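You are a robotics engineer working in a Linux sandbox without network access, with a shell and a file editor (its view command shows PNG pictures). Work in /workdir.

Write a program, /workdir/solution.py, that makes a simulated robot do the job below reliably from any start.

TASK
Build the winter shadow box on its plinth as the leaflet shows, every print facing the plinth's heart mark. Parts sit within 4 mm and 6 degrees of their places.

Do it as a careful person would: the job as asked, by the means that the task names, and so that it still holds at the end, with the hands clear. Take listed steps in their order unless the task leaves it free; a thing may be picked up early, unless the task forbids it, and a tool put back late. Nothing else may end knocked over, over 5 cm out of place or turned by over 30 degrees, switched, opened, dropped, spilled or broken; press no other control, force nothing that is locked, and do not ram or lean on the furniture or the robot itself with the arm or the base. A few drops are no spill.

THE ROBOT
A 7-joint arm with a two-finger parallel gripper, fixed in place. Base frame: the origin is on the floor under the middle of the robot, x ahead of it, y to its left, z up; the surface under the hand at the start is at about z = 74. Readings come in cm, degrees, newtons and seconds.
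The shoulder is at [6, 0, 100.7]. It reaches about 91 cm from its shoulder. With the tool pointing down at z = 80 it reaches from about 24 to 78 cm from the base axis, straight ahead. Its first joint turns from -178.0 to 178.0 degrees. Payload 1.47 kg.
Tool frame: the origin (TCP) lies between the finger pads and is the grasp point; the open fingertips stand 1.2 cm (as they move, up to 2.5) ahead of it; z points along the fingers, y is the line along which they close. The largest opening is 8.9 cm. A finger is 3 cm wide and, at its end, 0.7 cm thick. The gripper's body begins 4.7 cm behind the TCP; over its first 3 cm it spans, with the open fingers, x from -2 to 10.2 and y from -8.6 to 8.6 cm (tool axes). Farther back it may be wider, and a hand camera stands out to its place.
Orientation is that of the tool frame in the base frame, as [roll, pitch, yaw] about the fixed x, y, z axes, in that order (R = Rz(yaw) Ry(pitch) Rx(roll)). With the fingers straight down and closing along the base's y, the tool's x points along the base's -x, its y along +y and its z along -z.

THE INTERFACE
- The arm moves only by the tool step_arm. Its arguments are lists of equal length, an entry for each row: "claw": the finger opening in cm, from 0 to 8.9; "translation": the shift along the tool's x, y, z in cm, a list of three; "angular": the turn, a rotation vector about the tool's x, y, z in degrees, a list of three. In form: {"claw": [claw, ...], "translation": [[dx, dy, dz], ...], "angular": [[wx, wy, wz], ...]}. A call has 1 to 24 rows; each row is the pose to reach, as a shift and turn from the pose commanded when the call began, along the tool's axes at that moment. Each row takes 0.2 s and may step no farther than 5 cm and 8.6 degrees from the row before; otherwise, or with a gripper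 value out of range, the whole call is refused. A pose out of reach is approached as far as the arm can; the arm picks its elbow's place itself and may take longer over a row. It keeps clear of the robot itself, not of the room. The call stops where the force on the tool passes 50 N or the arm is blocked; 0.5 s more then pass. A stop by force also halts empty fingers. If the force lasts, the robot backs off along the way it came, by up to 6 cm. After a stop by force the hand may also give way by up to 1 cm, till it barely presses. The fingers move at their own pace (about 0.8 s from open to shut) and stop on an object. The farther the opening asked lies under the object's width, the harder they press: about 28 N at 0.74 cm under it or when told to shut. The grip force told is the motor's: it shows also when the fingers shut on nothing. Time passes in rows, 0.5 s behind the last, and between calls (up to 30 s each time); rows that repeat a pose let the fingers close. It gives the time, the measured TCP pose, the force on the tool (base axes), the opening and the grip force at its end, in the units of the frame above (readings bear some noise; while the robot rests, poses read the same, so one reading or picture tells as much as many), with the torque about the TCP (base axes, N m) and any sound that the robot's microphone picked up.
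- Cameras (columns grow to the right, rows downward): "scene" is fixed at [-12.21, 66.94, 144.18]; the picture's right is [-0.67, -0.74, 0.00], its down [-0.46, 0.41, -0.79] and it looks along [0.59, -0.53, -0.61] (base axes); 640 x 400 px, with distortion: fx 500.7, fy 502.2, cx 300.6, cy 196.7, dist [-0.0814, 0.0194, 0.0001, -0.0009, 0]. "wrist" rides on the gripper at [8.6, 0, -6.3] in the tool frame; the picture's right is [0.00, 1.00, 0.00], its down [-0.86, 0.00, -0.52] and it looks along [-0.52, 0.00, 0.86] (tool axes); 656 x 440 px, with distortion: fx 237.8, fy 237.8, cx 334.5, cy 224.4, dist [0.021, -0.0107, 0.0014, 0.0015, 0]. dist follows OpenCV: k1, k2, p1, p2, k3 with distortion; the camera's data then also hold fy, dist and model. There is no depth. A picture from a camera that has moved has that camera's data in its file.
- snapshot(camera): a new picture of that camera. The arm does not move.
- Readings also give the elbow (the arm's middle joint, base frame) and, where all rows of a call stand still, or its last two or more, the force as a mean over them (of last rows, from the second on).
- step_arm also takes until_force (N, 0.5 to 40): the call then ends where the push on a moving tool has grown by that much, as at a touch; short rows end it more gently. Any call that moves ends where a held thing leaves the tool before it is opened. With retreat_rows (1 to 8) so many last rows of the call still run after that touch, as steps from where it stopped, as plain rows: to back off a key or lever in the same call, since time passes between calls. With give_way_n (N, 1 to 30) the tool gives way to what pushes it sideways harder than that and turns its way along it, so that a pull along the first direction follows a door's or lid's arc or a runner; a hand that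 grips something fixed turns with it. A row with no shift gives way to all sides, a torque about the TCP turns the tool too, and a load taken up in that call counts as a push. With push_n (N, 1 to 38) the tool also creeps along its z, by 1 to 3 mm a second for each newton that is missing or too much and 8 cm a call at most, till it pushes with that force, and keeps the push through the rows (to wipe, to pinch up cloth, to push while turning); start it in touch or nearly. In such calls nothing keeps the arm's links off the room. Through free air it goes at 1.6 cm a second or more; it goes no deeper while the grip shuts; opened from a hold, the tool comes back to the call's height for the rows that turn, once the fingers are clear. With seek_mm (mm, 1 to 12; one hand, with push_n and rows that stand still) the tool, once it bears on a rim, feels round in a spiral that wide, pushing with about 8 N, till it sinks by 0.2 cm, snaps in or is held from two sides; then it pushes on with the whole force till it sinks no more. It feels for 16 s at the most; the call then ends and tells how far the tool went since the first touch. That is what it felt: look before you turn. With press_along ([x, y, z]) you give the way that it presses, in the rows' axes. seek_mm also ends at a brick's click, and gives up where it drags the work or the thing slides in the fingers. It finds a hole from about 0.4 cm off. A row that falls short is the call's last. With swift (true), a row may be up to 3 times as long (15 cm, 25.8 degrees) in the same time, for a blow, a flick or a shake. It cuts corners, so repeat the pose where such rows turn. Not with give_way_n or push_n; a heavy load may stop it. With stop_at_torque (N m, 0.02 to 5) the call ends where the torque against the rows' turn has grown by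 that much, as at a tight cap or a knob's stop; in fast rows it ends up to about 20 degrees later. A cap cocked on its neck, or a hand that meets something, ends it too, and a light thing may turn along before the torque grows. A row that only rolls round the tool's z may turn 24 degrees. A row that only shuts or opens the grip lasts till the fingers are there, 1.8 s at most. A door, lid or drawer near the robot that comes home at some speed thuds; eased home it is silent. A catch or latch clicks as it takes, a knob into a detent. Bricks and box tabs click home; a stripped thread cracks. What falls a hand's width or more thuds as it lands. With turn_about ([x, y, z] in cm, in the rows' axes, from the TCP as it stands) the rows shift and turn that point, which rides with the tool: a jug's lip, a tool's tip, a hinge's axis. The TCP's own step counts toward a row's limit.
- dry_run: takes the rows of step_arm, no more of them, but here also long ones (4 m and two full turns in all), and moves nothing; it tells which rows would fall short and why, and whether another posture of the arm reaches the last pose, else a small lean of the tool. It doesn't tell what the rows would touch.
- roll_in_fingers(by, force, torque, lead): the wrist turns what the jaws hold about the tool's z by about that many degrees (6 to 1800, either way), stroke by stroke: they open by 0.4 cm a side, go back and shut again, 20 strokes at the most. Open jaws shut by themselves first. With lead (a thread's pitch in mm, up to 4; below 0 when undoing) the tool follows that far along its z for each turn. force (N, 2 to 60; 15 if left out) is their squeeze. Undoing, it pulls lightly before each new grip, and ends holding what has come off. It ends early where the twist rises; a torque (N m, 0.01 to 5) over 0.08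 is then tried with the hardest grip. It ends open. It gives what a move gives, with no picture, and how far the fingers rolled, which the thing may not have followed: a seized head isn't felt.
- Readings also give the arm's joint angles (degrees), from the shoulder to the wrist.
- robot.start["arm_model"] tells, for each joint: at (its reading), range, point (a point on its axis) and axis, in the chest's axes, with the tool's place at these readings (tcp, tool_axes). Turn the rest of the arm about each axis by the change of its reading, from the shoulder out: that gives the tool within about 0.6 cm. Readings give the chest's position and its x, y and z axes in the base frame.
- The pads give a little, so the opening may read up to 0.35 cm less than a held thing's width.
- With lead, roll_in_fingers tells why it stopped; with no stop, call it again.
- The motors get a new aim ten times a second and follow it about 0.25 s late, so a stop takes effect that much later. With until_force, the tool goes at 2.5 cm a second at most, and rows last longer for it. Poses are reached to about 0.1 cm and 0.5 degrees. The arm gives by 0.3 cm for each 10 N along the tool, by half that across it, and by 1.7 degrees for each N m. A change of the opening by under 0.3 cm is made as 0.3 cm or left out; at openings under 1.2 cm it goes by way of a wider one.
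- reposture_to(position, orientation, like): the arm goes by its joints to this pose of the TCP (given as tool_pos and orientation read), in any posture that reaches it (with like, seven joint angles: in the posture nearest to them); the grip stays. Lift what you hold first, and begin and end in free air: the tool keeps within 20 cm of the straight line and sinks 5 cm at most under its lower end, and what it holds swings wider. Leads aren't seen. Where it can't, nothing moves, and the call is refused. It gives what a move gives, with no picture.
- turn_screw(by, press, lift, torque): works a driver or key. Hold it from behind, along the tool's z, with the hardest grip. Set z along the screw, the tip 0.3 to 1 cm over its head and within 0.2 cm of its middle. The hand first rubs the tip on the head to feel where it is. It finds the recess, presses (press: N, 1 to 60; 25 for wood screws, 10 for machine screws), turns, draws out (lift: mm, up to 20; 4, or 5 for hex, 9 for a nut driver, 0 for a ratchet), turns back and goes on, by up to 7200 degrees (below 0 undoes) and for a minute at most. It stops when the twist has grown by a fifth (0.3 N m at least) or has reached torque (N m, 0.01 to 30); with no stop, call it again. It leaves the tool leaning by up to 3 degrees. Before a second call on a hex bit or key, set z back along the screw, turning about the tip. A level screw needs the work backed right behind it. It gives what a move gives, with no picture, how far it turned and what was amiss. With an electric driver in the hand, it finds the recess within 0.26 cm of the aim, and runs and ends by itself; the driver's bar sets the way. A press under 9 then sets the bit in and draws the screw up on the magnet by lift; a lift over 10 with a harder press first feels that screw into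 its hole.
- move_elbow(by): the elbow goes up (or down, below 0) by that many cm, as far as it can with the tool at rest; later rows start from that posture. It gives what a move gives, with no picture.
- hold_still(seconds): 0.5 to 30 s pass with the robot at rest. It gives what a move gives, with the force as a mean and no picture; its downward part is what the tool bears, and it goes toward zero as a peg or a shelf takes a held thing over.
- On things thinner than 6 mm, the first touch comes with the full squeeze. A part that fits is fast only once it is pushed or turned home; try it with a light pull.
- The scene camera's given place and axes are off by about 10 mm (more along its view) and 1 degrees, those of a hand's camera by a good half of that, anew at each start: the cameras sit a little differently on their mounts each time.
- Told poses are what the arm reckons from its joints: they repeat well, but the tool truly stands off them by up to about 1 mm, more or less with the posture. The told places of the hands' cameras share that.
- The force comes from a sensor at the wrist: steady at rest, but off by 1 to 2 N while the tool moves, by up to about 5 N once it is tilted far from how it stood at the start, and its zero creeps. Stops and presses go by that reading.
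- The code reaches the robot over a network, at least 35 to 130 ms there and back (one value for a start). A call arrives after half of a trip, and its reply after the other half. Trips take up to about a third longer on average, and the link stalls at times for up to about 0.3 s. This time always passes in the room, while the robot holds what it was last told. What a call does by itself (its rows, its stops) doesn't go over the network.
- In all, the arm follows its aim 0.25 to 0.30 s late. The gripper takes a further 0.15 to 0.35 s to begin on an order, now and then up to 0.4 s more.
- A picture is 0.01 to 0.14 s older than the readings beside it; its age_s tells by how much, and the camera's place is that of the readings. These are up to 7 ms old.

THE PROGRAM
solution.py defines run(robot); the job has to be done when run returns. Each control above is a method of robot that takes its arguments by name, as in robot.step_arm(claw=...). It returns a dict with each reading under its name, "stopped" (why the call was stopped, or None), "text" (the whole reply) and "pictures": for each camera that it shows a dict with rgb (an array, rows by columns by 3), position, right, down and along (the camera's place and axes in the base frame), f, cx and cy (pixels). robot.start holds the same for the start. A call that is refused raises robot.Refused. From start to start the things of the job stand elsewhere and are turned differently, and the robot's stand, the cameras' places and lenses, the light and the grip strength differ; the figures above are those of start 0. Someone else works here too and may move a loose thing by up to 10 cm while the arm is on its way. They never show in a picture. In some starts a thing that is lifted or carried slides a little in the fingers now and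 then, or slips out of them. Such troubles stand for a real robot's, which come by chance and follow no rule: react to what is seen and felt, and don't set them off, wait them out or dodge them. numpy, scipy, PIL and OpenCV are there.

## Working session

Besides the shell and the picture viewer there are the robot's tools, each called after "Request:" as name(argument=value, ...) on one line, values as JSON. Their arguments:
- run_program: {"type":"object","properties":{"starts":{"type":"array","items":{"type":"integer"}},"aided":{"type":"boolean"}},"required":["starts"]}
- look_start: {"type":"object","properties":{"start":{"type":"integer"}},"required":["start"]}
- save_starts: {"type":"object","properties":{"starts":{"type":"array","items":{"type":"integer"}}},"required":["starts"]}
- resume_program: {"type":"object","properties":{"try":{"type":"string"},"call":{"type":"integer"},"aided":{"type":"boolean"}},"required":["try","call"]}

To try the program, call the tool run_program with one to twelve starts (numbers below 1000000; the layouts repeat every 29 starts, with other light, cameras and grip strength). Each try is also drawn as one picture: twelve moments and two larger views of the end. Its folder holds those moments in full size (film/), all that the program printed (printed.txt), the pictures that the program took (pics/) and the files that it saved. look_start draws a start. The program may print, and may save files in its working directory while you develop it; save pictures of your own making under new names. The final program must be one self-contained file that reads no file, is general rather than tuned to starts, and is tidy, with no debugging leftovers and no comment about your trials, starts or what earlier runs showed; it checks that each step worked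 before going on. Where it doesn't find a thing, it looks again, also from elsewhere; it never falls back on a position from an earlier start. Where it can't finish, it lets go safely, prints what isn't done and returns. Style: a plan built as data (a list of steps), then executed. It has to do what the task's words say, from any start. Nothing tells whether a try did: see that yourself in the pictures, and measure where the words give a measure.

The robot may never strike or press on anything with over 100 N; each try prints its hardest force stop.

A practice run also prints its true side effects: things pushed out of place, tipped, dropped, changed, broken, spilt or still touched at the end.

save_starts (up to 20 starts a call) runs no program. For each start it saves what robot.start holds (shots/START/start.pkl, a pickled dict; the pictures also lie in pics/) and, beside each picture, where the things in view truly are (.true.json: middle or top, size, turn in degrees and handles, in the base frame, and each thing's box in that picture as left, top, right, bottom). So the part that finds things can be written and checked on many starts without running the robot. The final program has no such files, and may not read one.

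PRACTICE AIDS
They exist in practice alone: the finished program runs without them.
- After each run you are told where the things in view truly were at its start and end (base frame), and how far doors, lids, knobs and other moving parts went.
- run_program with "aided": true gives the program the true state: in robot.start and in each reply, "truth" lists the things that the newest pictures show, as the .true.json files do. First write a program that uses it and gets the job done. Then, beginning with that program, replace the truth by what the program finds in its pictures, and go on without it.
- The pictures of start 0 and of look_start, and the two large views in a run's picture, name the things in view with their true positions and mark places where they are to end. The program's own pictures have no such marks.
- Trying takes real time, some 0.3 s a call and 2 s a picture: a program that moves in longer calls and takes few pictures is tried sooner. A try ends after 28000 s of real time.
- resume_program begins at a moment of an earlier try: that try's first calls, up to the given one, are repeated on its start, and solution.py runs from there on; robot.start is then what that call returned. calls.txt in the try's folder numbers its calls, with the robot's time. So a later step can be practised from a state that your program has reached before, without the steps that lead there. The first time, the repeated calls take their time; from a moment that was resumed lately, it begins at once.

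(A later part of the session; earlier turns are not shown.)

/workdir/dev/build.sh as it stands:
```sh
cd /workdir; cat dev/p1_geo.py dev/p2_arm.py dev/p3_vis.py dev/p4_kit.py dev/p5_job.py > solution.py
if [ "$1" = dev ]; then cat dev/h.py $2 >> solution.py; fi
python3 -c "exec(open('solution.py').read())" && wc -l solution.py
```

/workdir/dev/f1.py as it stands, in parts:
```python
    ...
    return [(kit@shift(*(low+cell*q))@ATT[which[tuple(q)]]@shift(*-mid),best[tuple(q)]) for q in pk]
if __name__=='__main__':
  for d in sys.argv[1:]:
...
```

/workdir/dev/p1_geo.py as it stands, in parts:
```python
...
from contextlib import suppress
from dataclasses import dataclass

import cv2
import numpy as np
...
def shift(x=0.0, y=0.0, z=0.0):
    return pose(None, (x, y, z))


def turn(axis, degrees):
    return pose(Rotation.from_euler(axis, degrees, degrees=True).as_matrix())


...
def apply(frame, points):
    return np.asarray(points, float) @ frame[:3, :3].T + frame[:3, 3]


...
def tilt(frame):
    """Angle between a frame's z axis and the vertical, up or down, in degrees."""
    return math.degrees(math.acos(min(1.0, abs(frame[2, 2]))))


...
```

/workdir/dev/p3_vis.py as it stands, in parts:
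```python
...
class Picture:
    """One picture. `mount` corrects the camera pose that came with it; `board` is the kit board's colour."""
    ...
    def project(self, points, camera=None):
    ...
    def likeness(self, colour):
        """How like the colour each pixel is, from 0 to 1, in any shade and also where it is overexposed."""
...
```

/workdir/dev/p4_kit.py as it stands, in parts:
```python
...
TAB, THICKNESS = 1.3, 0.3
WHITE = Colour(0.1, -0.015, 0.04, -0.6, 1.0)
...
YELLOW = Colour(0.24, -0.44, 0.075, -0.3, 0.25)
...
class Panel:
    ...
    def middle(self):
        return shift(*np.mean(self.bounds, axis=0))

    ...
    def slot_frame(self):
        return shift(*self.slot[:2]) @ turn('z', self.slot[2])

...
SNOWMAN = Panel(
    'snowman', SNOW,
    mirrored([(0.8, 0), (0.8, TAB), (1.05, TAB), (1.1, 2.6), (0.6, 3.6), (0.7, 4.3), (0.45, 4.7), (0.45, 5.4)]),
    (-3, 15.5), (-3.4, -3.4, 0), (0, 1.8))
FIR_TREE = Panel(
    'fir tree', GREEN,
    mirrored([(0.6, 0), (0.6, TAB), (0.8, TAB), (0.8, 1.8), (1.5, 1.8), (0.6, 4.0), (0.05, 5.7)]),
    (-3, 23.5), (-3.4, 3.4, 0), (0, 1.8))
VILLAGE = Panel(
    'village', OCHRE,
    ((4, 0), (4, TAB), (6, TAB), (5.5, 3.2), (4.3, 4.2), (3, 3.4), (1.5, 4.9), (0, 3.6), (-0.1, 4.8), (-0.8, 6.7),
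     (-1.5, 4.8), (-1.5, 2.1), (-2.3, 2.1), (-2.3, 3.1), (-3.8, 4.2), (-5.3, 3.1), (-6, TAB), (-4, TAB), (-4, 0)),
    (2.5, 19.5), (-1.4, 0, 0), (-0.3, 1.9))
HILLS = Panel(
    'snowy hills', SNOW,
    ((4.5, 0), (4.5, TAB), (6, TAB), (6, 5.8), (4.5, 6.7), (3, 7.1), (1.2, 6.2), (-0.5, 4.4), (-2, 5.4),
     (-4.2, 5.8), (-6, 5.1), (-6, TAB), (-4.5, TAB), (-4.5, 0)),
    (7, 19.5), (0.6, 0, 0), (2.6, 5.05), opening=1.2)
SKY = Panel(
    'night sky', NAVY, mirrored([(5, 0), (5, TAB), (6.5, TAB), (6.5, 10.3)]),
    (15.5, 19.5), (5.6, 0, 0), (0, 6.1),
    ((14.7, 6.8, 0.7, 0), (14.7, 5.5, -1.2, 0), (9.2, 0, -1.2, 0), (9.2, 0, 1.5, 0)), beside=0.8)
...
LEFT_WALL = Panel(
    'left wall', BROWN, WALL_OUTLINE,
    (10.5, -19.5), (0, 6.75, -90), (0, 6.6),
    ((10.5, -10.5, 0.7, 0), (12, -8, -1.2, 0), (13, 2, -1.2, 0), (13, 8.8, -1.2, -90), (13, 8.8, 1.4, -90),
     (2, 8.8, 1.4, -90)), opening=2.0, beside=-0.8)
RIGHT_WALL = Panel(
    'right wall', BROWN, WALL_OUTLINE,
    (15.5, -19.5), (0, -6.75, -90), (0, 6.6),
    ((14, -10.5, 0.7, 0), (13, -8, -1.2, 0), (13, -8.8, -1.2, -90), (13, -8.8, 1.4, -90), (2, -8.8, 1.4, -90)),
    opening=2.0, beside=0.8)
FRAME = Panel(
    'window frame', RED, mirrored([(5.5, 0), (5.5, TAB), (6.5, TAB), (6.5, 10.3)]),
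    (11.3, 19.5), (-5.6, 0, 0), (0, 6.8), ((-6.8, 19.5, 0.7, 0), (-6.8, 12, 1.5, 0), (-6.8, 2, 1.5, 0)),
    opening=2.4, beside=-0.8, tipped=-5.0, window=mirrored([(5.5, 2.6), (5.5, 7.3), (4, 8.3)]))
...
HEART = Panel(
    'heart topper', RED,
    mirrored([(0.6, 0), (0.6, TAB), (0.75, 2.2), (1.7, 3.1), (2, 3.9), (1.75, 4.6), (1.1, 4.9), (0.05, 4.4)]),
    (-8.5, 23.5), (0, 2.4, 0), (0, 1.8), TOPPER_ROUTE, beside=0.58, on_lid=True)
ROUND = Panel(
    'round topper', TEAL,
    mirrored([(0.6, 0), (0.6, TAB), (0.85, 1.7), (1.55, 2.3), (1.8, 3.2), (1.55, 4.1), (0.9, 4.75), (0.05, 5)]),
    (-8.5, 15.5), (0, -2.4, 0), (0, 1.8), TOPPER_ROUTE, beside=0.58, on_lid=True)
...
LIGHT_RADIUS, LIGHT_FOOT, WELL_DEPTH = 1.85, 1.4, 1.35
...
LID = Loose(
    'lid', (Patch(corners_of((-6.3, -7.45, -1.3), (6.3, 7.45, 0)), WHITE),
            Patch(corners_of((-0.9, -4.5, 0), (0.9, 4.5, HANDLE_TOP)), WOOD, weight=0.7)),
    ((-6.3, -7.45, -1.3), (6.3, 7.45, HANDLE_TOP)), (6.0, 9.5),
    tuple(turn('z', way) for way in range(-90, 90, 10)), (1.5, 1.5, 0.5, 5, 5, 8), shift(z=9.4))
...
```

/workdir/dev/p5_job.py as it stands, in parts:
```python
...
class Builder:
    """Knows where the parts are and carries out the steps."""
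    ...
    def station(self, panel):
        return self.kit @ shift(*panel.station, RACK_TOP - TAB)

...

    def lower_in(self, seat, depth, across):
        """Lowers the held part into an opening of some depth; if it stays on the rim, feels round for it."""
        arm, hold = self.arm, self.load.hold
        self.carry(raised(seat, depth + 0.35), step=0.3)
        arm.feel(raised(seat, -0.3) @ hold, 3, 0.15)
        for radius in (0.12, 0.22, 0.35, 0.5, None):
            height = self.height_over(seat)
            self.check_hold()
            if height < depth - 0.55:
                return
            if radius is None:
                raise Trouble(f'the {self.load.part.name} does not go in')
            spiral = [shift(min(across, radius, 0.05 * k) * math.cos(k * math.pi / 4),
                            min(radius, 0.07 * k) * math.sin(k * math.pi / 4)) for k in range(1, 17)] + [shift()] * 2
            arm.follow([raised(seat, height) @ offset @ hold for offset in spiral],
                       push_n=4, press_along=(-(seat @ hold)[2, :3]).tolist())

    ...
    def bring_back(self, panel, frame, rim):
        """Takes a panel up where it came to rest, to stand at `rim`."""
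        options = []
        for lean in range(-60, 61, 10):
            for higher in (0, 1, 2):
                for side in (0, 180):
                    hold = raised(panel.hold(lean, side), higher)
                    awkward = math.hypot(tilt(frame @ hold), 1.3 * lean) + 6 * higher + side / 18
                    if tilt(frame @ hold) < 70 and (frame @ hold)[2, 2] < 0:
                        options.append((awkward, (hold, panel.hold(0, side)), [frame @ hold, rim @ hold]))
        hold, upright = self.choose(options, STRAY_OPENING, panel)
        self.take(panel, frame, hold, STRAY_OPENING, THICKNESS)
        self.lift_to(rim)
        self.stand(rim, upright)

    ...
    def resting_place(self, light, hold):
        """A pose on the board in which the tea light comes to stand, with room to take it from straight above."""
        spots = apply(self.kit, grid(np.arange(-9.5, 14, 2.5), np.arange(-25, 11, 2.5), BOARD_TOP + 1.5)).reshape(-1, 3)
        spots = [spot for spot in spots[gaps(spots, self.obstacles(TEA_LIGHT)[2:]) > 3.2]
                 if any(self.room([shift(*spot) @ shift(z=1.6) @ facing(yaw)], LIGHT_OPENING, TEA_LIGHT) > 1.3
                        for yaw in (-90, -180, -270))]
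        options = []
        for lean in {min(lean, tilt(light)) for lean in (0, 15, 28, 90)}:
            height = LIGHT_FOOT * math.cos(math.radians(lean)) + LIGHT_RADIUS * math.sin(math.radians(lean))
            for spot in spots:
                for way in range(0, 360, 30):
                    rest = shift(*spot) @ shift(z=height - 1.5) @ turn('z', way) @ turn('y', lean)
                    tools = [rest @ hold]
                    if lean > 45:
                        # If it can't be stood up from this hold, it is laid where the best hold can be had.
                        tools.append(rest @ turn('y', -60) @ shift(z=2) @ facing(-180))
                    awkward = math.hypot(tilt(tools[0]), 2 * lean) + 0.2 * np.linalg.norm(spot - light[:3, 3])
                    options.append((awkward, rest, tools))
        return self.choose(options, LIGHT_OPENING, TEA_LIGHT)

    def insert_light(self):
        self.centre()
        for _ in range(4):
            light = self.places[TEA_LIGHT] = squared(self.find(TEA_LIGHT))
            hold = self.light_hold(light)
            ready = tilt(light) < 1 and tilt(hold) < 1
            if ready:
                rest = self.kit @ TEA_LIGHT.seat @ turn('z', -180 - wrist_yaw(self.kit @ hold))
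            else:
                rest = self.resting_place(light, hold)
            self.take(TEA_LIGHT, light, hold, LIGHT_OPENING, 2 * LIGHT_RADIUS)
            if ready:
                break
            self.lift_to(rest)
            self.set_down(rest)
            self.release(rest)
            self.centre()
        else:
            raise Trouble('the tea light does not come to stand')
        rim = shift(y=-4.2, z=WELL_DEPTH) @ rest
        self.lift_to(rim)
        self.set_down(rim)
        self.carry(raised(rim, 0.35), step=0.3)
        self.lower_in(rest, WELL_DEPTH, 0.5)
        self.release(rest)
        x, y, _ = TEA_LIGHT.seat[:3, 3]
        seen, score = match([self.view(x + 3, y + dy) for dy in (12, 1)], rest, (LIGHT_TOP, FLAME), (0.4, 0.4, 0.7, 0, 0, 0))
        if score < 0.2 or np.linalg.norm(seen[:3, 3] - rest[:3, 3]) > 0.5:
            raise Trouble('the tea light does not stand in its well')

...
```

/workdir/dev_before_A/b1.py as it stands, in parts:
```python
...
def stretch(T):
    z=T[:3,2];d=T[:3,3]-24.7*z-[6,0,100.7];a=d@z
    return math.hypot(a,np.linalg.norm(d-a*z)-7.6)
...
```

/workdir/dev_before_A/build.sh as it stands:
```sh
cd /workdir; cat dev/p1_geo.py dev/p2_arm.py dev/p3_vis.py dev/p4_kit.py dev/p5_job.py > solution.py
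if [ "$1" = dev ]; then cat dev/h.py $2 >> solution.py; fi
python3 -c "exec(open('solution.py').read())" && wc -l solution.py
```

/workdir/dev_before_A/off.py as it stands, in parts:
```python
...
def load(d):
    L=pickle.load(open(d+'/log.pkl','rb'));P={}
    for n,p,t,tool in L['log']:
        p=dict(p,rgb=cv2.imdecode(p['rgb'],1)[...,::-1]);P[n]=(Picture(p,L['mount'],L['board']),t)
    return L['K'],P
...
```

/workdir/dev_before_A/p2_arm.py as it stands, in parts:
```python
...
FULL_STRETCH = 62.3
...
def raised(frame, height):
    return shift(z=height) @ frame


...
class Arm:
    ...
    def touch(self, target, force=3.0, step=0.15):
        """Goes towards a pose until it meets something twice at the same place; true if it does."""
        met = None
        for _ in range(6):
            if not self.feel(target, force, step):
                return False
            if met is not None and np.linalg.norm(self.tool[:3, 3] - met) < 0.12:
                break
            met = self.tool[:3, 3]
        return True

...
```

```bash
cd /workdir && cat dev/off.py dev/f2.py; cat > dev/g1.py <<'E'
exec(open('dev/p1_geo.py').read()+open('dev/p2_arm.py').read()+open('dev/p3_vis.py').read()+open('dev/p4_kit.py').read()+open('dev/p5_job.py').read())
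import pickle,sys
np.set_printoptions(precision=2,suppress=True,linewidth=220)
def pics(run,lo,hi):
    L=pickle.load(open(f'runs/{run}/log.pkl','rb'));out=[]
    for n,d,T,tool in L['log']:
        if lo<=n<=hi:
            d=dict(d,rgb=cv2.imdecode(d['rgb'],1)[...,::-1]);p=Picture(d,L['mount'],L['board']);p.T=T;p.n=n;out.append(p)
    return out,L['K']
def crop(p,c,r=45,k=3,img=None):
    u,v=p.project(np.array(c)).round().astype(int);img=p.rgb if img is None else img
    img=np.pad(img,((200,200),(200,200),(0,0)));u=np.clip(u,-100,750);v=np.clip(v,-100,540)
    return cv2.resize(img[v+200-r:v+200+r,u+200-r:u+200+r],None,fx=k,fy=k,interpolation=cv2.INTER_CUBIC)
E
cat > dev/g2.py <<'E'
exec(open('dev/g1.py').read())
rows=[]
for run,lo,hi in (('029_start189',177,182),('029_start189',210,215),('029_start192',162,167),('029_start192',232,237)):
    P,K=pics(run,lo,hi);t=[t for p in P for t in p.T if 'tea' in t['name']][0]
    rows.append(np.hstack([crop(p,t['centre'],36) for p in P]+[crop(p,t['centre'],36,img=np.dstack([p.likeness(YELLOW)*255,p.likeness(WHITE)*128,p.likeness(WHITE)*128])) for p in P]))
cv2.imwrite('v/g2.png',np.vstack(rows)[...,::-1].clip(0,255))
E
python3 dev/g2.py
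```

```text
import pickle,re,sys,time
src=''.join(open(f'/workdir/dev/p{k}.py').read() for k in('1_geo','2_arm','3_vis','4_kit','5_job'));exec(src)
np.set_printoptions(precision=2,suppress=True,linewidth=200)
def load(d):
    L=pickle.load(open(d+'/log.pkl','rb'));P={}
    for n,p,t,tool in L['log']:
        p=dict(p,rgb=cv2.imdecode(p['rgb'],1)[...,::-1]);P[n]=(Picture(p,L['mount'],L['board']),t)
    return L['K'],P
def drops(d):
    for l in open(d+'/out.txt'):
        m=re.match(r'\[(\d+)\] EXP (.*) at \[(.*)\] -> \[(.*)\] tilt (\S+) yaw (\S+) from (\d+)',l)
        if m: yield int(m[7]),int(m[1]),[p for p in PANELS if p.name==m[2]][0],np.array(m[3].split(),float),np.array(m[4].split(),float),float(m[5]),float(m[6])
exec(open('/workdir/dev/off.py').read())
import dataclasses
for d in sys.argv[2:]:
    K,P=load(d)
    for a,b,panel,at,c,tl,yaw in drops(d):
        if sys.argv[1]!='all' and not re.search(sys.argv[1],panel.name): continue
        if 'wall' in panel.name: panel=dataclasses.replace(panel,colour=Colour(0.33,-0.3,0.1,-1.6,0.1))
        pics=[P[n][0] for n in sorted(P) if a<n<=b];t=time.time()
        f,s=panel_near(panel,pics,K@shift(at[0]-9,at[1]-9,-3),(18,18,at[2]+panel.middle[2,3]+4),-45*('wall' in panel.name),[(K,l,h) for l,h in FIXTURES[:2]]);f=f@panel.middle
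        print(d[-2:],f'{panel.name:13s}',c,'t',tl,'y',yaw,'| s%.2f'%s,apply(inverse(K),f[:3,3])-c,'tilt %.0f'%np.degrees(np.arccos(f[2,2])),'lean %.0f'%np.degrees(np.arcsin(abs(f[2,0]))),'head %.0f'%(heading(f)-90),'%.0fs'%(time.time()-t),flush=True)[ WARN:0@1.061] global loadsave.cpp:1063 imwrite_ Unsupported depth image for selected encoder is fallbacked to CV_8U.
```

View /workdir/v/g2.png

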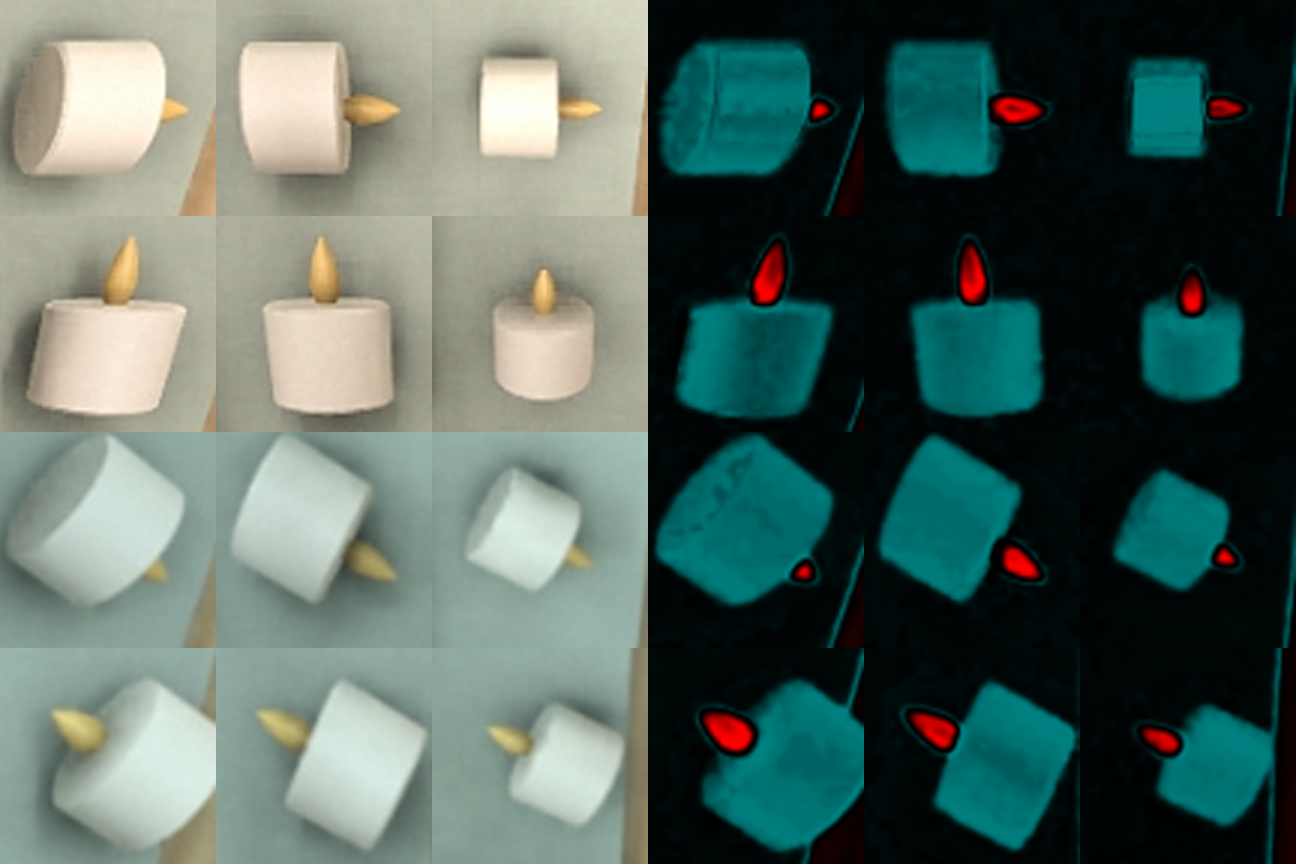

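```bash
cd /workdir && python3 - <<'E'
p='dev/p5_job.py';s=open(p).read()
def rep(a,b):
    global s
    assert s.count(a)==1,(a,s.count(a));s=s.replace(a,b)
rep('''    def lower_in(self, seat, depth, across):
        """Lowers the held part into an opening of some depth; if it stays on the rim, feels round for it."""''',
'''    def lower_in(self, seat, depth, across, sunk=0.55):
        """Lowers the held part into an opening of some depth; until it has sunk, feels round for the way in."""''')
rep("if height < depth - 0.55:","if height < depth - sunk:")
rep("self.lower_in(rest, WELL_DEPTH, 0.5)","self.lower_in(rest, WELL_DEPTH, 0.5, sunk=0.3)")
rep('''                for way in range(0, 360, 30):
                    rest''','''                for way in (90, 270) if lean > 45 else range(0, 360, 30):
                    rest''')
rep("        for _ in range(4):\n            light =","        for _ in range(6):\n            light =")
open(p,'w').write(s)
E
cat > dev/g3.py <<'E'
exec(open('dev/off.py').read())
class A:
    def reaches(s,t,l): return stretch(t)<FULL_STRETCH
def test(panel,frame,K):
    b=Builder.__new__(Builder);b.arm=A();b.kit=K;b.load=None
    order=[SNOWMAN,FIR_TREE,VILLAGE,HILLS,SKY,LEFT_WALL,RIGHT_WALL,FRAME,ROUND,HEART];i=order.index(panel)
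    b.places={p:b.station(p) for p in order[i:]};b.places.update({p:K@p.slot_frame@shift(z=-TAB) for p in order[:i] if not p.on_lid})
    if panel.on_lid: b.places[LID]=K@LID.seat
    seat=(K@shift(z=10.9) if panel.on_lid else K)@panel.slot_frame@shift(z=-TAB);rim=seat@shift(panel.beside,0,TAB)
    R={}
    def take(p,f,h,o,w): R['h']=h;raise StopIteration
    b.take=take
    try: b.bring_back(panel,frame,rim)
    except StopIteration: h=R['h'];return f'{tilt(frame@h):.0f}/{tilt(h):.0f}'
    except Trouble: return '-'
K=shift(41.2,22,77)
if __name__=='__main__':
  for panel in (SNOWMAN,FIR_TREE,VILLAGE,HILLS,HEART,ROUND):
    for spot in ((-3,17,-.4),(-3.5,10.8,-2)):
        row=[]
        for roll in (0,30,60,-70,90,100,-108,120,135):
            f=turn('x',roll);z=apply(f,[(0,y,z) for y,z in panel.outline])[:,2].min();m=apply(f,panel.middle[:3,3])
            if panel in(VILLAGE,HILLS) and spot[2]<-1: continue
            row.append(test(panel,K@shift(spot[0]-2.5*(panel.on_lid),spot[1]-m[1],spot[2]-z)@(f),K))
        print(panel.name,spot,row)
E
python3 dev/g3.py
```

```text
snowman (-3, 17, -0.4) ['0/0', '10/20', '40/20', '20/50', '30/60', '-', '-', '-', '-']
snowman (-3.5, 10.8, -2) ['0/0', '10/20', '30/30', '20/50', '-', '-', '-', '-', '-']
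fir tree (-3, 17, -0.4) ['0/0', '20/10', '30/30', '20/50', '50/40', '60/40', '-', '-', '-']
fir tree (-3.5, 10.8, -2) ['0/0', '10/20', '30/30', '20/50', '-', '-', '-', '-', '-']
village (-3, 17, -0.4) ['0/0', '20/10', '50/10', '40/30', '60/30', '-', '-', '-', '-']
village (-3.5, 10.8, -2) []
snowy hills (-3, 17, -0.4) ['0/0', '20/10', '40/20', '40/30', '60/30', '60/40', '-', '60/60', '-']
snowy hills (-3.5, 10.8, -2) []
heart topper (-3, 17, -0.4) ['0/0', '20/10', '20/40', '40/30', '30/60', '-', '48/60', '-', '-']
heart topper (-3.5, 10.8, -2) ['10/10', '10/40', '-', '-', '-', '-', '58/50', '-', '-']
round topper (-3, 17, -0.4) ['0/0', '20/10', '20/40', '20/50', '-', '-', '48/60', '-', '-']
round topper (-3.5, 10.8, -2) ['10/10', '10/40', '-', '-', '-', '-', '48/60', '-', '-']
```

```bash
cd /workdir && python3 - <<'E'
p='dev/p5_job.py';s=open(p).read()
def rep(a,b):
    global s
    assert s.count(a)==1,(a,s.count(a));s=s.replace(a,b)
rep('''        for lean in range(-60, 61, 10):
            for higher in (0, 1, 2):
                for side in (0, 180):
                    hold = raised(panel.hold(lean, side), higher)
                    awkward = math.hypot(tilt(frame @ hold), 1.3 * lean) + 6 * higher + side / 18
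                    if tilt(frame @ hold) < 70 and (frame @ hold)[2, 2] < 0:
                        options.append((awkward, (hold, panel.hold(0, side)), [frame @ hold, rim @ hold]))
''','''        for lean, side, higher, shallower in product(range(-70, 71, 10), (0, 180), (0, 1, 2), (0, 0.5, 1)):
            hold = raised(panel.hold(lean, side), higher) @ shift(z=-shallower)
            awkward = math.hypot(tilt(frame @ hold), 1.3 * lean) + 6 * higher + 30 * shallower + side / 18
            if tilt(frame @ hold) < 70 and (frame @ hold)[2, 2] < 0:
                options.append((awkward, (hold, panel.hold(0, side)), [frame @ hold, rim @ hold]))
''')
open(p,'w').write(s)
p='dev/p1_geo.py';s=open(p).read()
rep("from dataclasses import dataclass\n","from dataclasses import dataclass\nfrom itertools import product\n")
open(p,'w').write(s)
E
time python3 dev/g3.py
```

```text
snowman (-3, 17, -0.4) ['0/0', '10/20', '40/20', '20/50', '50/40', '60/40', '38/70', '-', '-']
snowman (-3.5, 10.8, -2) ['0/0', '10/20', '30/30', '10/60', '20/70', '30/70', '-', '-', '-']
fir tree (-3, 17, -0.4) ['0/0', '20/10', '30/30', '20/50', '50/40', '60/40', '-', '-', '-']
fir tree (-3.5, 10.8, -2) ['0/0', '10/20', '30/30', '20/50', '-', '-', '-', '-', '-']
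village (-3, 17, -0.4) ['0/0', '20/10', '50/10', '40/30', '60/30', '60/40', '-', '-', '-']
village (-3.5, 10.8, -2) []
snowy hills (-3, 17, -0.4) ['0/0', '20/10', '40/20', '40/30', '60/30', '60/40', '38/70', '60/60', '65/70']
snowy hills (-3.5, 10.8, -2) []
heart topper (-3, 17, -0.4) ['0/0', '20/10', '20/40', '40/30', '20/70', '30/70', '48/60', '-', '-']
heart topper (-3.5, 10.8, -2) ['10/10', '10/40', '10/70', '20/50', '-', '-', '58/50', '-', '-']
round topper (-3, 17, -0.4) ['0/0', '20/10', '20/40', '20/50', '-', '-', '48/60', '-', '-']
round topper (-3.5, 10.8, -2) ['10/10', '10/40', '-', '10/60', '-', '-', '48/60', '-', '-']
real	0m15.838s
user	0m15.663s
sys	0m0.055s
```

```bash
cd /workdir && bash dev/build.sh dev
```

```text
1328 solution.py
```

Request:
run_program(starts=[218,221,180,181,182,183,184,186,187,188,190,193], aided=true)

```text
start 218: the program ran to its end; ended at 1052 s after 543 calls; force stops 0; side effects: none; picture: runs/030_start218/film.png
truly, at the start (base frame, cm): night sky panel middle [51.7, 41.5, 80.5], turned -90.0 degrees; snowy hills panel middle [43.2, 41.5, 78.9], turned -90.0 degrees; village panel middle [38.7, 41.5, 78.7], turned -90.0 degrees; fir tree middle [33.2, 45.5, 78.2], turned -90.0 degrees; snowman middle [33.2, 37.5, 78.0], turned -90.0 degrees; side wall middle [46.7, 2.5, 80.5], turned -90.0 degrees; side wall middle [51.7, 2.5, 80.5], turned -90.0 degrees; window frame middle [47.5, 41.5, 80.5], turned -90.0 degrees; heart topper middle [27.7, 45.5, 77.8], turned -90.0 degrees; round topper middle [27.7, 37.5, 77.8], turned -90.0 degrees; battery tea light middle [58.7, 15.3, 75.8], turned 90.0 degrees; shadow box lid middle [29.7, 4.2, 76.4], turned -162.0 degrees
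truly, at the end (base frame, cm): side wall middle [36.1, 28.8, 80.9], turned 180.0 degrees; side wall middle [36.1, 15.3, 80.9], turned -180.0 degrees; window frame middle [30.5, 22.0, 80.9], turned -90.0 degrees; heart topper middle [36.2, 24.5, 89.1], turned -90.0 degrees; round topper middle [36.2, 19.7, 89.1], turned -90.0 degrees; shadow box lid middle [36.2, 22.1, 86.5], turned -90.0 degrees; slotted plinth middle [36.1, 22.0, 76.0], turned -90.0 degrees; shadow box kit board middle [39.2, 22.0, 75.3], turned -90.0 degrees
set the tea light in its well: the arm stopped: stopped in row 6: the held thing left the tool; the commanded pose is now the measured one
The shadow box is built.

start 221: the program ran to its end; ended at 1259 s after 650 calls; force stops 0; side effects: none; picture: runs/030_start221/film.png
truly, at the start (base frame, cm): night sky panel middle [51.7, 41.5, 80.5], turned -90.0 degrees; snowy hills panel middle [43.2, 41.5, 78.9], turned -90.0 degrees; village panel middle [38.7, 41.5, 78.7], turned -90.0 degrees; fir tree middle [33.2, 45.5, 78.2], turned -90.0 degrees; snowman middle [33.2, 37.5, 78.0], turned -90.0 degrees; side wall middle [46.7, 2.5, 80.5], turned -90.0 degrees; side wall middle [51.7, 2.5, 80.5], turned -90.0 degrees; window frame middle [47.5, 41.5, 80.5], turned -90.0 degrees; heart topper middle [27.7, 45.5, 77.8], turned -90.0 degrees; round topper middle [27.7, 37.5, 77.8], turned -90.0 degrees; battery tea light middle [59.0, 22.7, 75.8], turned -90.0 degrees; shadow box lid middle [28.9, 2.9, 76.4], turned -66.0 degrees; slotted plinth middle [36.2, 22.0, 76.0], turned -90.0 degrees; shadow box kit board middle [39.2, 22.0, 75.3], turned -90.0 degrees; shadow box leaflet middle [72.5, 30.2, 87.3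], turned -85.0 degrees
truly, at the end (base frame, cm): snowman middle [32.8, 18.6, 78.4], turned -90.0 degrees; side wall middle [36.2, 28.8, 80.9], turned -180.0 degrees; side wall middle [36.3, 15.3, 80.9], turned -180.0 degrees; window frame middle [30.6, 22.1, 80.9], turned -90.0 degrees; heart topper middle [36.3, 24.6, 89.1], turned -89.0 degrees; round topper middle [36.3, 19.8, 89.1], turned -90.0 degrees; shadow box lid middle [36.3, 22.2, 86.5], turned -90.0 degrees; slotted plinth middle [36.2, 22.0, 76.0], turned -90.0 degrees; shadow box kit board middle [39.2, 22.0, 75.3], turned -90.0 degrees
set the tea light in its well: the tea light does not come to stand
put the lid on: the arm stopped: stopped in row 6: the held thing left the tool; the commanded pose is now the measured one
The shadow box is built.

start 180: the program ran to its end; ended at 785 s after 376 calls; force stops 0; side effects: none; picture: runs/030_start180/film.png
truly, at the start (base frame, cm): night sky panel middle [61.7, 46.5, 80.5], turned -90.0 degrees; snowy hills panel middle [53.2, 46.5, 78.9], turned -90.0 degrees; village panel middle [48.7, 46.5, 78.7], turned -90.0 degrees; fir tree middle [43.2, 50.5, 78.2], turned -90.0 degrees; snowman middle [43.2, 42.5, 78.0], turned -90.0 degrees; side wall middle [56.7, 7.5, 80.5], turned -90.0 degrees; side wall middle [61.7, 7.5, 80.5], turned -90.0 degrees; window frame middle [57.5, 46.5, 80.5], turned -90.0 degrees; heart topper middle [37.7, 50.5, 77.8], turned -90.0 degrees; round topper middle [37.7, 42.5, 77.8], turned -90.0 degrees; battery tea light middle [57.8, 22.4, 77.3], turned -146.0 degrees; shadow box lid middle [40.9, -0.6, 76.2], turned -166.0 degrees; folded teal t-shirt middle [68.2, -13.4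, 77.0], turned -89.0 degrees; slotted plinth middle [46.2, 27.0, 76.0], turned -90.0 degrees; folded teal t-shirt middle [68.8, -12.8, 75.0], turned -91.0 degrees; shadow box kit board middle [49.2, 27.0, 75.3], turned -90.0 degrees
truly, at the end (base frame, cm): side wall middle [46.2, 33.8, 80.9], turned 180.0 degrees; side wall middle [46.2, 20.3, 80.9], turned 180.0 degrees; window frame middle [40.6, 27.0, 80.9], turned -90.0 degrees; heart topper middle [46.2, 29.5, 89.1], turned -90.0 degrees; round topper middle [46.3, 24.7, 89.1], turned -90.0 degrees; shadow box lid middle [46.3, 27.1, 86.5], turned -90.0 degrees; slotted plinth middle [46.2, 27.0, 76.0], turned -90.0 degrees; shadow box kit board middle [49.2, 27.0, 75.3], turned -90.0 degrees
The shadow box is built.

start 181: the program ran to its end; ended at 735 s after 366 calls; force stops 0; side effects: none; picture: runs/030_start181/film.png
truly, at the start (base frame, cm): night sky panel middle [61.7, 36.5, 80.5], turned -90.0 degrees; snowy hills panel middle [53.2, 36.5, 78.9], turned -90.0 degrees; village panel middle [48.7, 36.5, 78.7], turned -90.0 degrees; fir tree middle [43.2, 40.5, 78.2], turned -90.0 degrees; snowman middle [43.2, 32.5, 78.0], turned -90.0 degrees; side wall middle [56.7, -2.5, 80.5], turned -90.0 degrees; side wall middle [61.7, -2.5, 80.5], turned -90.0 degrees; window frame middle [57.5, 36.5, 80.5], turned -90.0 degrees; heart topper middle [37.7, 40.5, 77.8], turned -90.0 degrees; round topper middle [37.7, 32.5, 77.8], turned -90.0 degrees; battery tea light middle [62.9, 23.6, 77.3], turned -35.0 degrees; shadow box lid middle [47.6, -1.9, 76.4], turned -102.0 degrees; slotted plinth middle [46.2, 17.0, 76.0], turned -90.0 degrees; shadow box kit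 board middle [49.2, 17.0, 75.3], turned -90.0 degrees
truly, at the end (base frame, cm): side wall middle [46.2, 23.8, 80.9], turned -180.0 degrees; side wall middle [46.2, 10.3, 80.9], turned -180.0 degrees; window frame middle [40.6, 17.1, 80.9], turned -90.0 degrees; heart topper middle [46.3, 19.5, 89.1], turned -90.0 degrees; round topper middle [46.3, 14.7, 89.1], turned -90.0 degrees; shadow box lid middle [46.3, 17.1, 86.5], turned -90.0 degrees; slotted plinth middle [46.2, 17.0, 76.0], turned -90.0 degrees; shadow box kit board middle [49.2, 17.0, 75.3], turned -90.0 degrees; shadow box leaflet middle [79.3, 22.1, 87.3], turned -86.0 degrees
The shadow box is built.

start 182: the program ran to its end; ended at 769 s after 369 calls; force stops 0; side effects: none; picture: runs/030_start182/film.png
truly, at the start (base frame, cm): night sky panel middle [61.7, 46.5, 80.5], turned -90.0 degrees; snowy hills panel middle [53.2, 46.5, 78.9], turned -90.0 degrees; village panel middle [48.7, 46.5, 78.7], turned -90.0 degrees; fir tree middle [43.2, 50.5, 78.2], turned -90.0 degrees; snowman middle [43.2, 42.5, 78.0], turned -90.0 degrees; side wall middle [56.7, 7.5, 80.5], turned -90.0 degrees; side wall middle [61.7, 7.5, 80.5], turned -90.0 degrees; window frame middle [57.5, 46.5, 80.5], turned -90.0 degrees; heart topper middle [37.7, 50.5, 77.8], turned -90.0 degrees; round topper middle [37.7, 42.5, 77.8], turned -90.0 degrees; battery tea light middle [63.2, 24.1, 77.3], turned 178.0 degrees; shadow box lid middle [42.1, 4.0, 76.4], turned 93.0 degrees; slotted plinth middle [46.2, 27.0, 76.0], turned -90.0 degrees; shadow box kit board middle [49.2, 27.0, 75.3], turned -90.0 degrees
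truly, at the end (base frame, cm): side wall middle [46.2, 33.8, 80.9], turned -180.0 degrees; side wall middle [46.2, 20.2, 80.9], turned -180.0 degrees; window frame middle [40.6, 27.0, 80.9], turned -90.0 degrees; heart topper middle [46.2, 29.4, 89.1], turned -90.0 degrees; round topper middle [46.3, 24.6, 89.1], turned -90.0 degrees; shadow box lid middle [46.2, 27.0, 86.5], turned 90.0 degrees; slotted plinth middle [46.2, 27.0, 76.0], turned -90.0 degrees; shadow box kit board middle [49.2, 27.0, 75.3], turned -90.0 degrees; shadow box leaflet middle [79.1, 32.4, 87.3], turned -89.0 degrees
The shadow box is built.

start 183: the program ran to its end; ended at 760 s after 385 calls; force stops 0; side effects: none; picture: runs/030_start183/film.png
truly, at the start (base frame, cm): night sky panel middle [61.7, 46.5, 80.5], turned -90.0 degrees; snowy hills panel middle [53.2, 46.5, 78.9], turned -90.0 degrees; village panel middle [48.7, 46.5, 78.7], turned -90.0 degrees; fir tree middle [43.2, 50.5, 78.2], turned -90.0 degrees; snowman middle [43.2, 42.5, 78.0], turned -90.0 degrees; side wall middle [56.7, 7.5, 80.5], turned -90.0 degrees; side wall middle [61.7, 7.5, 80.5], turned -90.0 degrees; window frame middle [57.5, 46.5, 80.5], turned -90.0 degrees; heart topper middle [37.7, 50.5, 77.8], turned -90.0 degrees; round topper middle [37.7, 42.5, 77.8], turned -90.0 degrees; battery tea light middle [59.3, 21.7, 77.3], turned -106.0 degrees; shadow box lid middle [38.3, 1.6, 76.2], turned 5.0 degrees; slotted plinth middle [46.2, 27.0, 76.0], turned -90.0 degrees; shadow box kit board middle [49.2, 27.0, 75.3], turned -90.0 degrees
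truly, at the end (base frame, cm): side wall middle [46.2, 20.3, 80.9], turned 180.0 degrees; window frame middle [40.5, 27.0, 80.9], turned -90.0 degrees; heart topper middle [46.3, 29.5, 89.1], turned -90.0 degrees; round topper middle [46.2, 24.7, 89.1], turned -90.0 degrees; shadow box lid middle [46.3, 27.1, 86.5], turned 90.0 degrees; slotted plinth middle [46.1, 27.0, 76.0], turned -90.0 degrees; shadow box kit board middle [49.2, 27.0, 75.3], turned -90.0 degrees; shadow box leaflet middle [79.2, 23.0, 87.3], turned -95.0 degrees
The shadow box is built.

start 184: the program ran to its end; ended at 754 s after 372 calls; force stops 0; side effects: none; picture: runs/030_start184/film.png
truly, at the start (base frame, cm): night sky panel middle [56.7, 31.5, 80.5], turned -90.0 degrees; snowy hills panel middle [48.2, 31.5, 78.9], turned -90.0 degrees; village panel middle [43.7, 31.5, 78.7], turned -90.0 degrees; fir tree middle [38.2, 35.5, 78.2], turned -90.0 degrees; snowman middle [38.2, 27.5, 78.0], turned -90.0 degrees; side wall middle [51.7, -7.5, 80.5], turned -90.0 degrees; side wall middle [56.7, -7.5, 80.5], turned -90.0 degrees; window frame middle [52.5, 31.5, 80.5], turned -90.0 degrees; heart topper middle [32.7, 35.5, 77.8], turned -90.0 degrees; round topper middle [32.7, 27.5, 77.8], turned -90.0 degrees; battery tea light middle [58.2, 2.8, 77.3], turned -173.0 degrees; shadow box lid middle [36.5, -9.0, 76.4], turned -61.0 degrees; shadow box kit board middle [44.2, 12.0, 75.3], turned -90.0 degrees; slotted plinth middle [41.2, 12.0, 76.0], turned -90.0 degrees; yellow t-shirt middle [66.3, 53.3, 77.7], its own corners (two of the hem, then the upper outer ends) [[67.8, 48.5, 74.5], [61.8, 50.2, 74.6], [57.6, 53.1, 74.5], [67.6, 56.8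, 74.6]], the middle of its top edge [61.8, 51.5, 79.1], 18% lying open; t-shirt basket middle [65.2, 53.0, 77.2], turned 0.0 degrees
truly, at the end (base frame, cm): side wall middle [41.2, 18.8, 80.9], turned 180.0 degrees; window frame middle [35.6, 12.0, 80.9], turned -90.0 degrees; heart topper middle [41.2, 14.5, 89.1], turned -90.0 degrees; round topper middle [41.2, 9.7, 89.1], turned -90.0 degrees; shadow box lid middle [41.2, 12.1, 86.5], turned -90.0 degrees; slotted plinth middle [41.2, 12.0, 76.0], turned -90.0 degrees; shadow box kit board middle [44.2, 12.0, 75.3], turned -90.0 degrees; shadow box leaflet middle [72.7, 14.4, 87.3], turned -93.0 degrees
The shadow box is built.

start 186: the program ran to its end; ended at 758 s after 368 calls; force stops 0; side effects: none; picture: runs/030_start186/film.png
truly, at the start (base frame, cm): night sky panel middle [56.7, 36.5, 80.5], turned -90.0 degrees; snowy hills panel middle [48.2, 36.5, 78.9], turned -90.0 degrees; village panel middle [43.7, 36.5, 78.7], turned -90.0 degrees; fir tree middle [38.2, 40.5, 78.2], turned -90.0 degrees; snowman middle [38.2, 32.5, 78.0], turned -90.0 degrees; side wall middle [51.7, -2.5, 80.5], turned -90.0 degrees; side wall middle [56.7, -2.5, 80.5], turned -90.0 degrees; window frame middle [52.5, 36.5, 80.5], turned -90.0 degrees; heart topper middle [32.7, 40.5, 77.8], turned -90.0 degrees; round topper middle [32.7, 32.5, 77.8], turned -90.0 degrees; battery tea light middle [58.0, 18.9, 77.3], turned 137.0 degrees; shadow box lid middle [35.9, -10.6, 76.4], turned -109.0 degrees; slotted plinth middle [41.2, 17.0, 76.0], turned -90.0 degrees; shadow box kit board middle [44.2, 17.0, 75.3], turned -90.0 degrees
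truly, at the end (base frame, cm): snowman middle [37.8, 13.5, 78.4], turned -90.0 degrees; side wall middle [41.2, 23.8, 80.9], turned -180.0 degrees; side wall middle [41.3, 10.3, 80.9], turned -180.0 degrees; window frame middle [35.6, 17.0, 80.9], turned -90.0 degrees; heart topper middle [41.3, 19.5, 89.1], turned -90.0 degrees; round topper middle [41.3, 14.6, 89.1], turned -90.0 degrees; shadow box lid middle [41.3, 17.0, 86.6], turned -90.0 degrees; slotted plinth middle [41.2, 17.0, 76.0], turned -90.0 degrees; shadow box kit board middle [44.2, 17.0, 75.3], turned -90.0 degrees
The shadow box is built.

start 187: the program ran to its end; ended at 744 s after 379 calls; force stops 0; side effects: none; picture: runs/030_start187/film.png
truly, at the start (base frame, cm): night sky panel middle [51.7, 51.5, 80.5], turned -90.0 degrees; snowy hills panel middle [43.2, 51.5, 78.9], turned -90.0 degrees; village panel middle [38.7, 51.5, 78.7], turned -90.0 degrees; fir tree middle [33.2, 55.5, 78.2], turned -90.0 degrees; snowman middle [33.2, 47.5, 78.0], turned -90.0 degrees; side wall middle [46.7, 12.5, 80.5], turned -90.0 degrees; side wall middle [51.7, 12.5, 80.5], turned -90.0 degrees; window frame middle [47.5, 51.5, 80.5], turned -90.0 degrees; heart topper middle [27.7, 55.5, 77.8], turned -90.0 degrees; round topper middle [27.7, 47.5, 77.8], turned -90.0 degrees; battery tea light middle [48.1, 34.4, 77.3], turned 139.0 degrees; shadow box lid middle [30.9, 9.3, 76.4], turned -135.0 degrees; folded teal t-shirt middle [58.2, -8.4, 77.0], turned -89.0 degrees; folded teal t-shirt middle [58.8, -7.8, 75.0], turned -91.0 degrees; slotted plinth middle [36.2, 32.0, 76.0], turned -90.0 degrees; shadow box leaflet middle [73.1, 30.1, 87.3], turned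 -74.0 degrees
truly, at the end (base frame, cm): village panel middle [34.8, 32.0, 79.1], turned -90.0 degrees; fir tree middle [32.8, 35.4, 78.6], turned -90.0 degrees; snowman middle [32.8, 28.6, 78.4], turned -90.0 degrees; side wall middle [36.2, 38.8, 80.9], turned -180.0 degrees; side wall middle [36.2, 25.2, 80.9], turned -180.0 degrees; window frame middle [30.6, 32.0, 80.9], turned -90.0 degrees; heart topper middle [36.4, 34.4, 89.1], turned -90.0 degrees; round topper middle [36.4, 29.6, 89.1], turned -90.0 degrees; shadow box lid middle [36.4, 32.0, 86.5], turned -90.0 degrees; slotted plinth middle [36.2, 32.0, 76.0], turned -90.0 degrees; shadow box kit board middle [39.2, 32.0, 75.3], turned -90.0 degrees
The shadow box is built.

start 188: the program ran to its end; ended at 731 s after 366 calls; force stops 0; side effects: none; picture: runs/030_start188/film.png
truly, at the start (base frame, cm): night sky panel middle [61.7, 36.5, 80.5], turned -90.0 degrees; snowy hills panel middle [53.2, 36.5, 78.9], turned -90.0 degrees; village panel middle [48.7, 36.5, 78.7], turned -90.0 degrees; fir tree middle [43.2, 40.5, 78.2], turned -90.0 degrees; snowman middle [43.2, 32.5, 78.0], turned -90.0 degrees; side wall middle [56.7, -2.5, 80.5], turned -90.0 degrees; side wall middle [61.7, -2.5, 80.5], turned -90.0 degrees; window frame middle [57.5, 36.5, 80.5], turned -90.0 degrees; heart topper middle [37.7, 40.5, 77.8], turned -90.0 degrees; round topper middle [37.7, 32.5, 77.8], turned -90.0 degrees; battery tea light middle [35.1, 26.1, 77.3], turned -162.0 degrees; shadow box lid middle [41.5, -9.3, 76.4], turned -140.0 degrees
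truly, at the end (base frame, cm): side wall middle [46.2, 23.8, 80.9], turned -180.0 degrees; side wall middle [46.2, 10.3, 80.9], turned -180.0 degrees; window frame middle [40.6, 17.0, 80.9], turned -90.0 degrees; heart topper middle [46.2, 19.5, 89.1], turned -90.0 degrees; round topper middle [46.2, 14.7, 89.1], turned -90.0 degrees; shadow box lid middle [46.2, 17.1, 86.5], turned -90.0 degrees; slotted plinth middle [46.2, 17.0, 76.0], turned -90.0 degrees; shadow box kit board middle [49.2, 17.0, 75.3], turned -90.0 degrees
The shadow box is built.

start 190: the program ran to its end; ended at 765 s after 377 calls; force stops 0; side effects: none; picture: runs/030_start190/film.png
truly, at the start (base frame, cm): night sky panel middle [51.7, 41.5, 80.5], turned -90.0 degrees; snowy hills panel middle [43.2, 41.5, 78.9], turned -90.0 degrees; village panel middle [38.7, 41.5, 78.7], turned -90.0 degrees; fir tree middle [33.2, 45.5, 78.2], turned -90.0 degrees; snowman middle [33.2, 37.5, 78.0], turned -90.0 degrees; side wall middle [46.7, 2.5, 80.5], turned -90.0 degrees; side wall middle [51.7, 2.5, 80.5], turned -90.0 degrees; window frame middle [47.5, 41.5, 80.5], turned -90.0 degrees; heart topper middle [27.7, 45.5, 77.8], turned -90.0 degrees; round topper middle [27.7, 37.5, 77.8], turned -90.0 degrees; battery tea light middle [24.4, 22.4, 77.3], turned 60.0 degrees; shadow box lid middle [30.2, -1.8, 76.4], turned 77.0 degrees; shadow box kit board middle [39.2, 22.0, 75.3], turned -90.0 degrees; slotted plinth middle [36.2, 22.0, 76.0], turned -90.0 degrees; shadow box leaflet middle [69.0, 21.4, 87.3], turned -93.0 degrees
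truly, at the end (base frame, cm): village panel middle [34.8, 22.0, 79.1], turned -90.0 degrees; snowman middle [32.8, 18.6, 78.4], turned -90.0 degrees; side wall middle [36.2, 28.8, 80.9], turned 180.0 degrees; side wall middle [36.2, 15.3, 80.9], turned 180.0 degrees; window frame middle [30.6, 22.0, 80.9], turned -90.0 degrees; heart topper middle [36.2, 24.4, 89.1], turned -91.0 degrees; round topper middle [36.2, 19.6, 89.1], turned -90.0 degrees; shadow box lid middle [36.2, 22.1, 86.5], turned 90.0 degrees; slotted plinth middle [36.2, 22.0, 76.0], turned -90.0 degrees; shadow box kit board middle [39.2, 22.0, 75.3], turned -90.0 degrees; shadow box leaflet middle [69.0, 21.4, 87.3], turned -93.0 degrees
The shadow box is built.

start 193: the program ran to its end; ended at 736 s after 379 calls; force stops 0; side effects: none; picture: runs/030_start193/film.png
truly, at the start (base frame, cm): night sky panel middle [51.7, 41.5, 80.5], turned -90.0 degrees; snowy hills panel middle [43.2, 41.5, 78.9], turned -90.0 degrees; village panel middle [38.7, 41.5, 78.7], turned -90.0 degrees; fir tree middle [33.2, 45.5, 78.2], turned -90.0 degrees; snowman middle [33.2, 37.5, 78.0], turned -90.0 degrees; side wall middle [46.7, 2.5, 80.5], turned -90.0 degrees; side wall middle [51.7, 2.5, 80.5], turned -90.0 degrees; window frame middle [47.5, 41.5, 80.5], turned -90.0 degrees; heart topper middle [27.7, 45.5, 77.8], turned -90.0 degrees; round topper middle [27.7, 37.5, 77.8], turned -90.0 degrees; battery tea light middle [50.1, 26.6, 77.3], turned 66.0 degrees; shadow box lid middle [28.9, 3.2, 76.4], turned 12.0 degrees; slotted plinth middle [36.2, 22.0, 76.0], turned -90.0 degrees; shadow box kit board middle [39.2, 22.0, 75.3], turned -90.0 degrees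; shadow box leaflet middle [72.0, 20.4, 87.3], turned -89.0 degrees
truly, at the end (base frame, cm): snowman middle [32.8, 18.7, 78.4], turned -90.0 degrees; side wall middle [36.2, 28.8, 80.9], turned -180.0 degrees; side wall middle [36.2, 15.3, 80.9], turned -180.0 degrees; window frame middle [30.5, 22.0, 80.9], turned -90.0 degrees; heart topper middle [36.2, 24.4, 89.1], turned -91.0 degrees; round topper middle [36.2, 19.6, 89.1], turned -91.0 degrees; shadow box lid middle [36.2, 22.0, 86.5], turned 90.0 degrees; slotted plinth middle [36.2, 22.0, 76.0], turned -90.0 degrees; shadow box kit board middle [39.2, 22.0, 75.3], turned -90.0 degrees
The shadow box is built.
```

```bash
cd /workdir && python3 dev/sum.py 030 10
```

```text
## runs/030_start180 6 
   snowy [104] set_down [1.3 0. 0. ] 0 hold [0. 2.43 8.03] yaw -90 pitch 4 slid 0.54
   snowy [105] inhand [-0.13 -0.04 0.25] tilt 3
## runs/030_start181 7 
## runs/030_start182 8 
## runs/030_start183 9 
   left [200] BUMP [0.29 7.99 0.84] [-0.1 0.9 -0.6] 0.28 
   left [204] set_down [ 0. 7.55 -0. ] 0 hold [-0. -0. 10.58] yaw -180 pitch 0 slid 1.53
   left [205] inhand [ 0.01 -0.32 0.11] tilt 0
   left [209] inhand [ 0.02 -0.28 0.12] tilt 0
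   left [212] set_down [ 0. 7.55 -0. ] 0 hold [-0. -0. 9.53] yaw -180 pitch 0 slid 0.48
   left [213] inhand [ 0. -0.27 0.11] tilt 0
   window [268] BUMP [-6.46 0.54 1.02] [ 0. -0.8 2. ] 0.28 
   window [272] set_down [-6.4 0. 0. ] 0 hold [-0. -0.34 10.28] yaw -90 pitch 8 slid 1.05
## runs/030_start184 10 
   window [260] set_down [-6.4 0. -0. ] 0 hold [-0. -0. 9.87] yaw -90 pitch 0 slid 0.62
## runs/030_start186 12 
## runs/030_start187 13 
   heart [348] BUMP [-8.57 23.47 0.73] [ 0.4 -0.6 -0.7] 0.27 
   heart [352] set_down [-9.3 23.5 -0.4] 0 hold [-0. -0. 5.55] yaw -90 pitch 0 slid 1.30
   heart [353] inhand [-0.02 -0.01 0.12] tilt 3
## runs/030_start188 14 
## runs/030_start190 16 
   window [261] BUMP [-6.47 0.83 1.1 ] [ 0. -1. 2.2] 0.3 
   window [265] set_down [-6.4 -0. 0. ] 0 hold [-0. 0. 10.39] yaw -90 pitch 0 slid 1.14
## runs/030_start193 19 
   night [170] set_down [6.4 0. 0. ] 0 hold [-0. -0. 9.22] yaw -90 pitch 0 slid 0.67
   left [210] set_down [0. 7.55 0. ] 0 hold [ 0. -0. 9.37] yaw -180 pitch 0 slid 0.32
## runs/030_start218 15 
   tea [280] STOP step_arm stopped in row 6: the held thing left the tool; the commanded pose is now the measured one [12.18 -0.19 10.85] [-0.4, -0.9, -0.3] 2.84
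   tea [280] TROUBLE carry the arm stopped: stopped in row 6: the held thing left the tool; the commanded pose is now the measured one
   tea [281] let_go False [12.18 -0.19 10.85] | battery tea light [12.27 -0.09 0.21] tilt 0 yaw 70.0
   window [431] set_down [-6.4 0. 0. ] 0 hold [0. 0. 9.94] yaw -90 pitch 0 slid 0.69
## runs/030_start221 18 
   tea [325] let_go False [ 0.02 0.04 18.05] | snowy hills panel [ 0.56 -0.12 2.32] tilt 0 yaw -90.0
   lid [550] STOP step_arm stopped in row 6: the held thing left the tool; the commanded pose is now the measured one [ -7.28 -19.11 4.3 ] [0.1, 1.1, 0.0] 0.92
   lid [550] TROUBLE carry the arm stopped: stopped in row 6: the held thing left the tool; the commanded pose is now the measured one
   lid [551] let_go False [ -7.28 -19.11 4.3 ] | shadow box lid [ -7.52 -19.18 -0.58] tilt 0 yaw -66.0
   round [608] set_down [ 0.63 -2.29 10.91] 0 hold [ 0. -0. 4.75] yaw -90 pitch 0 slid 0.50
```

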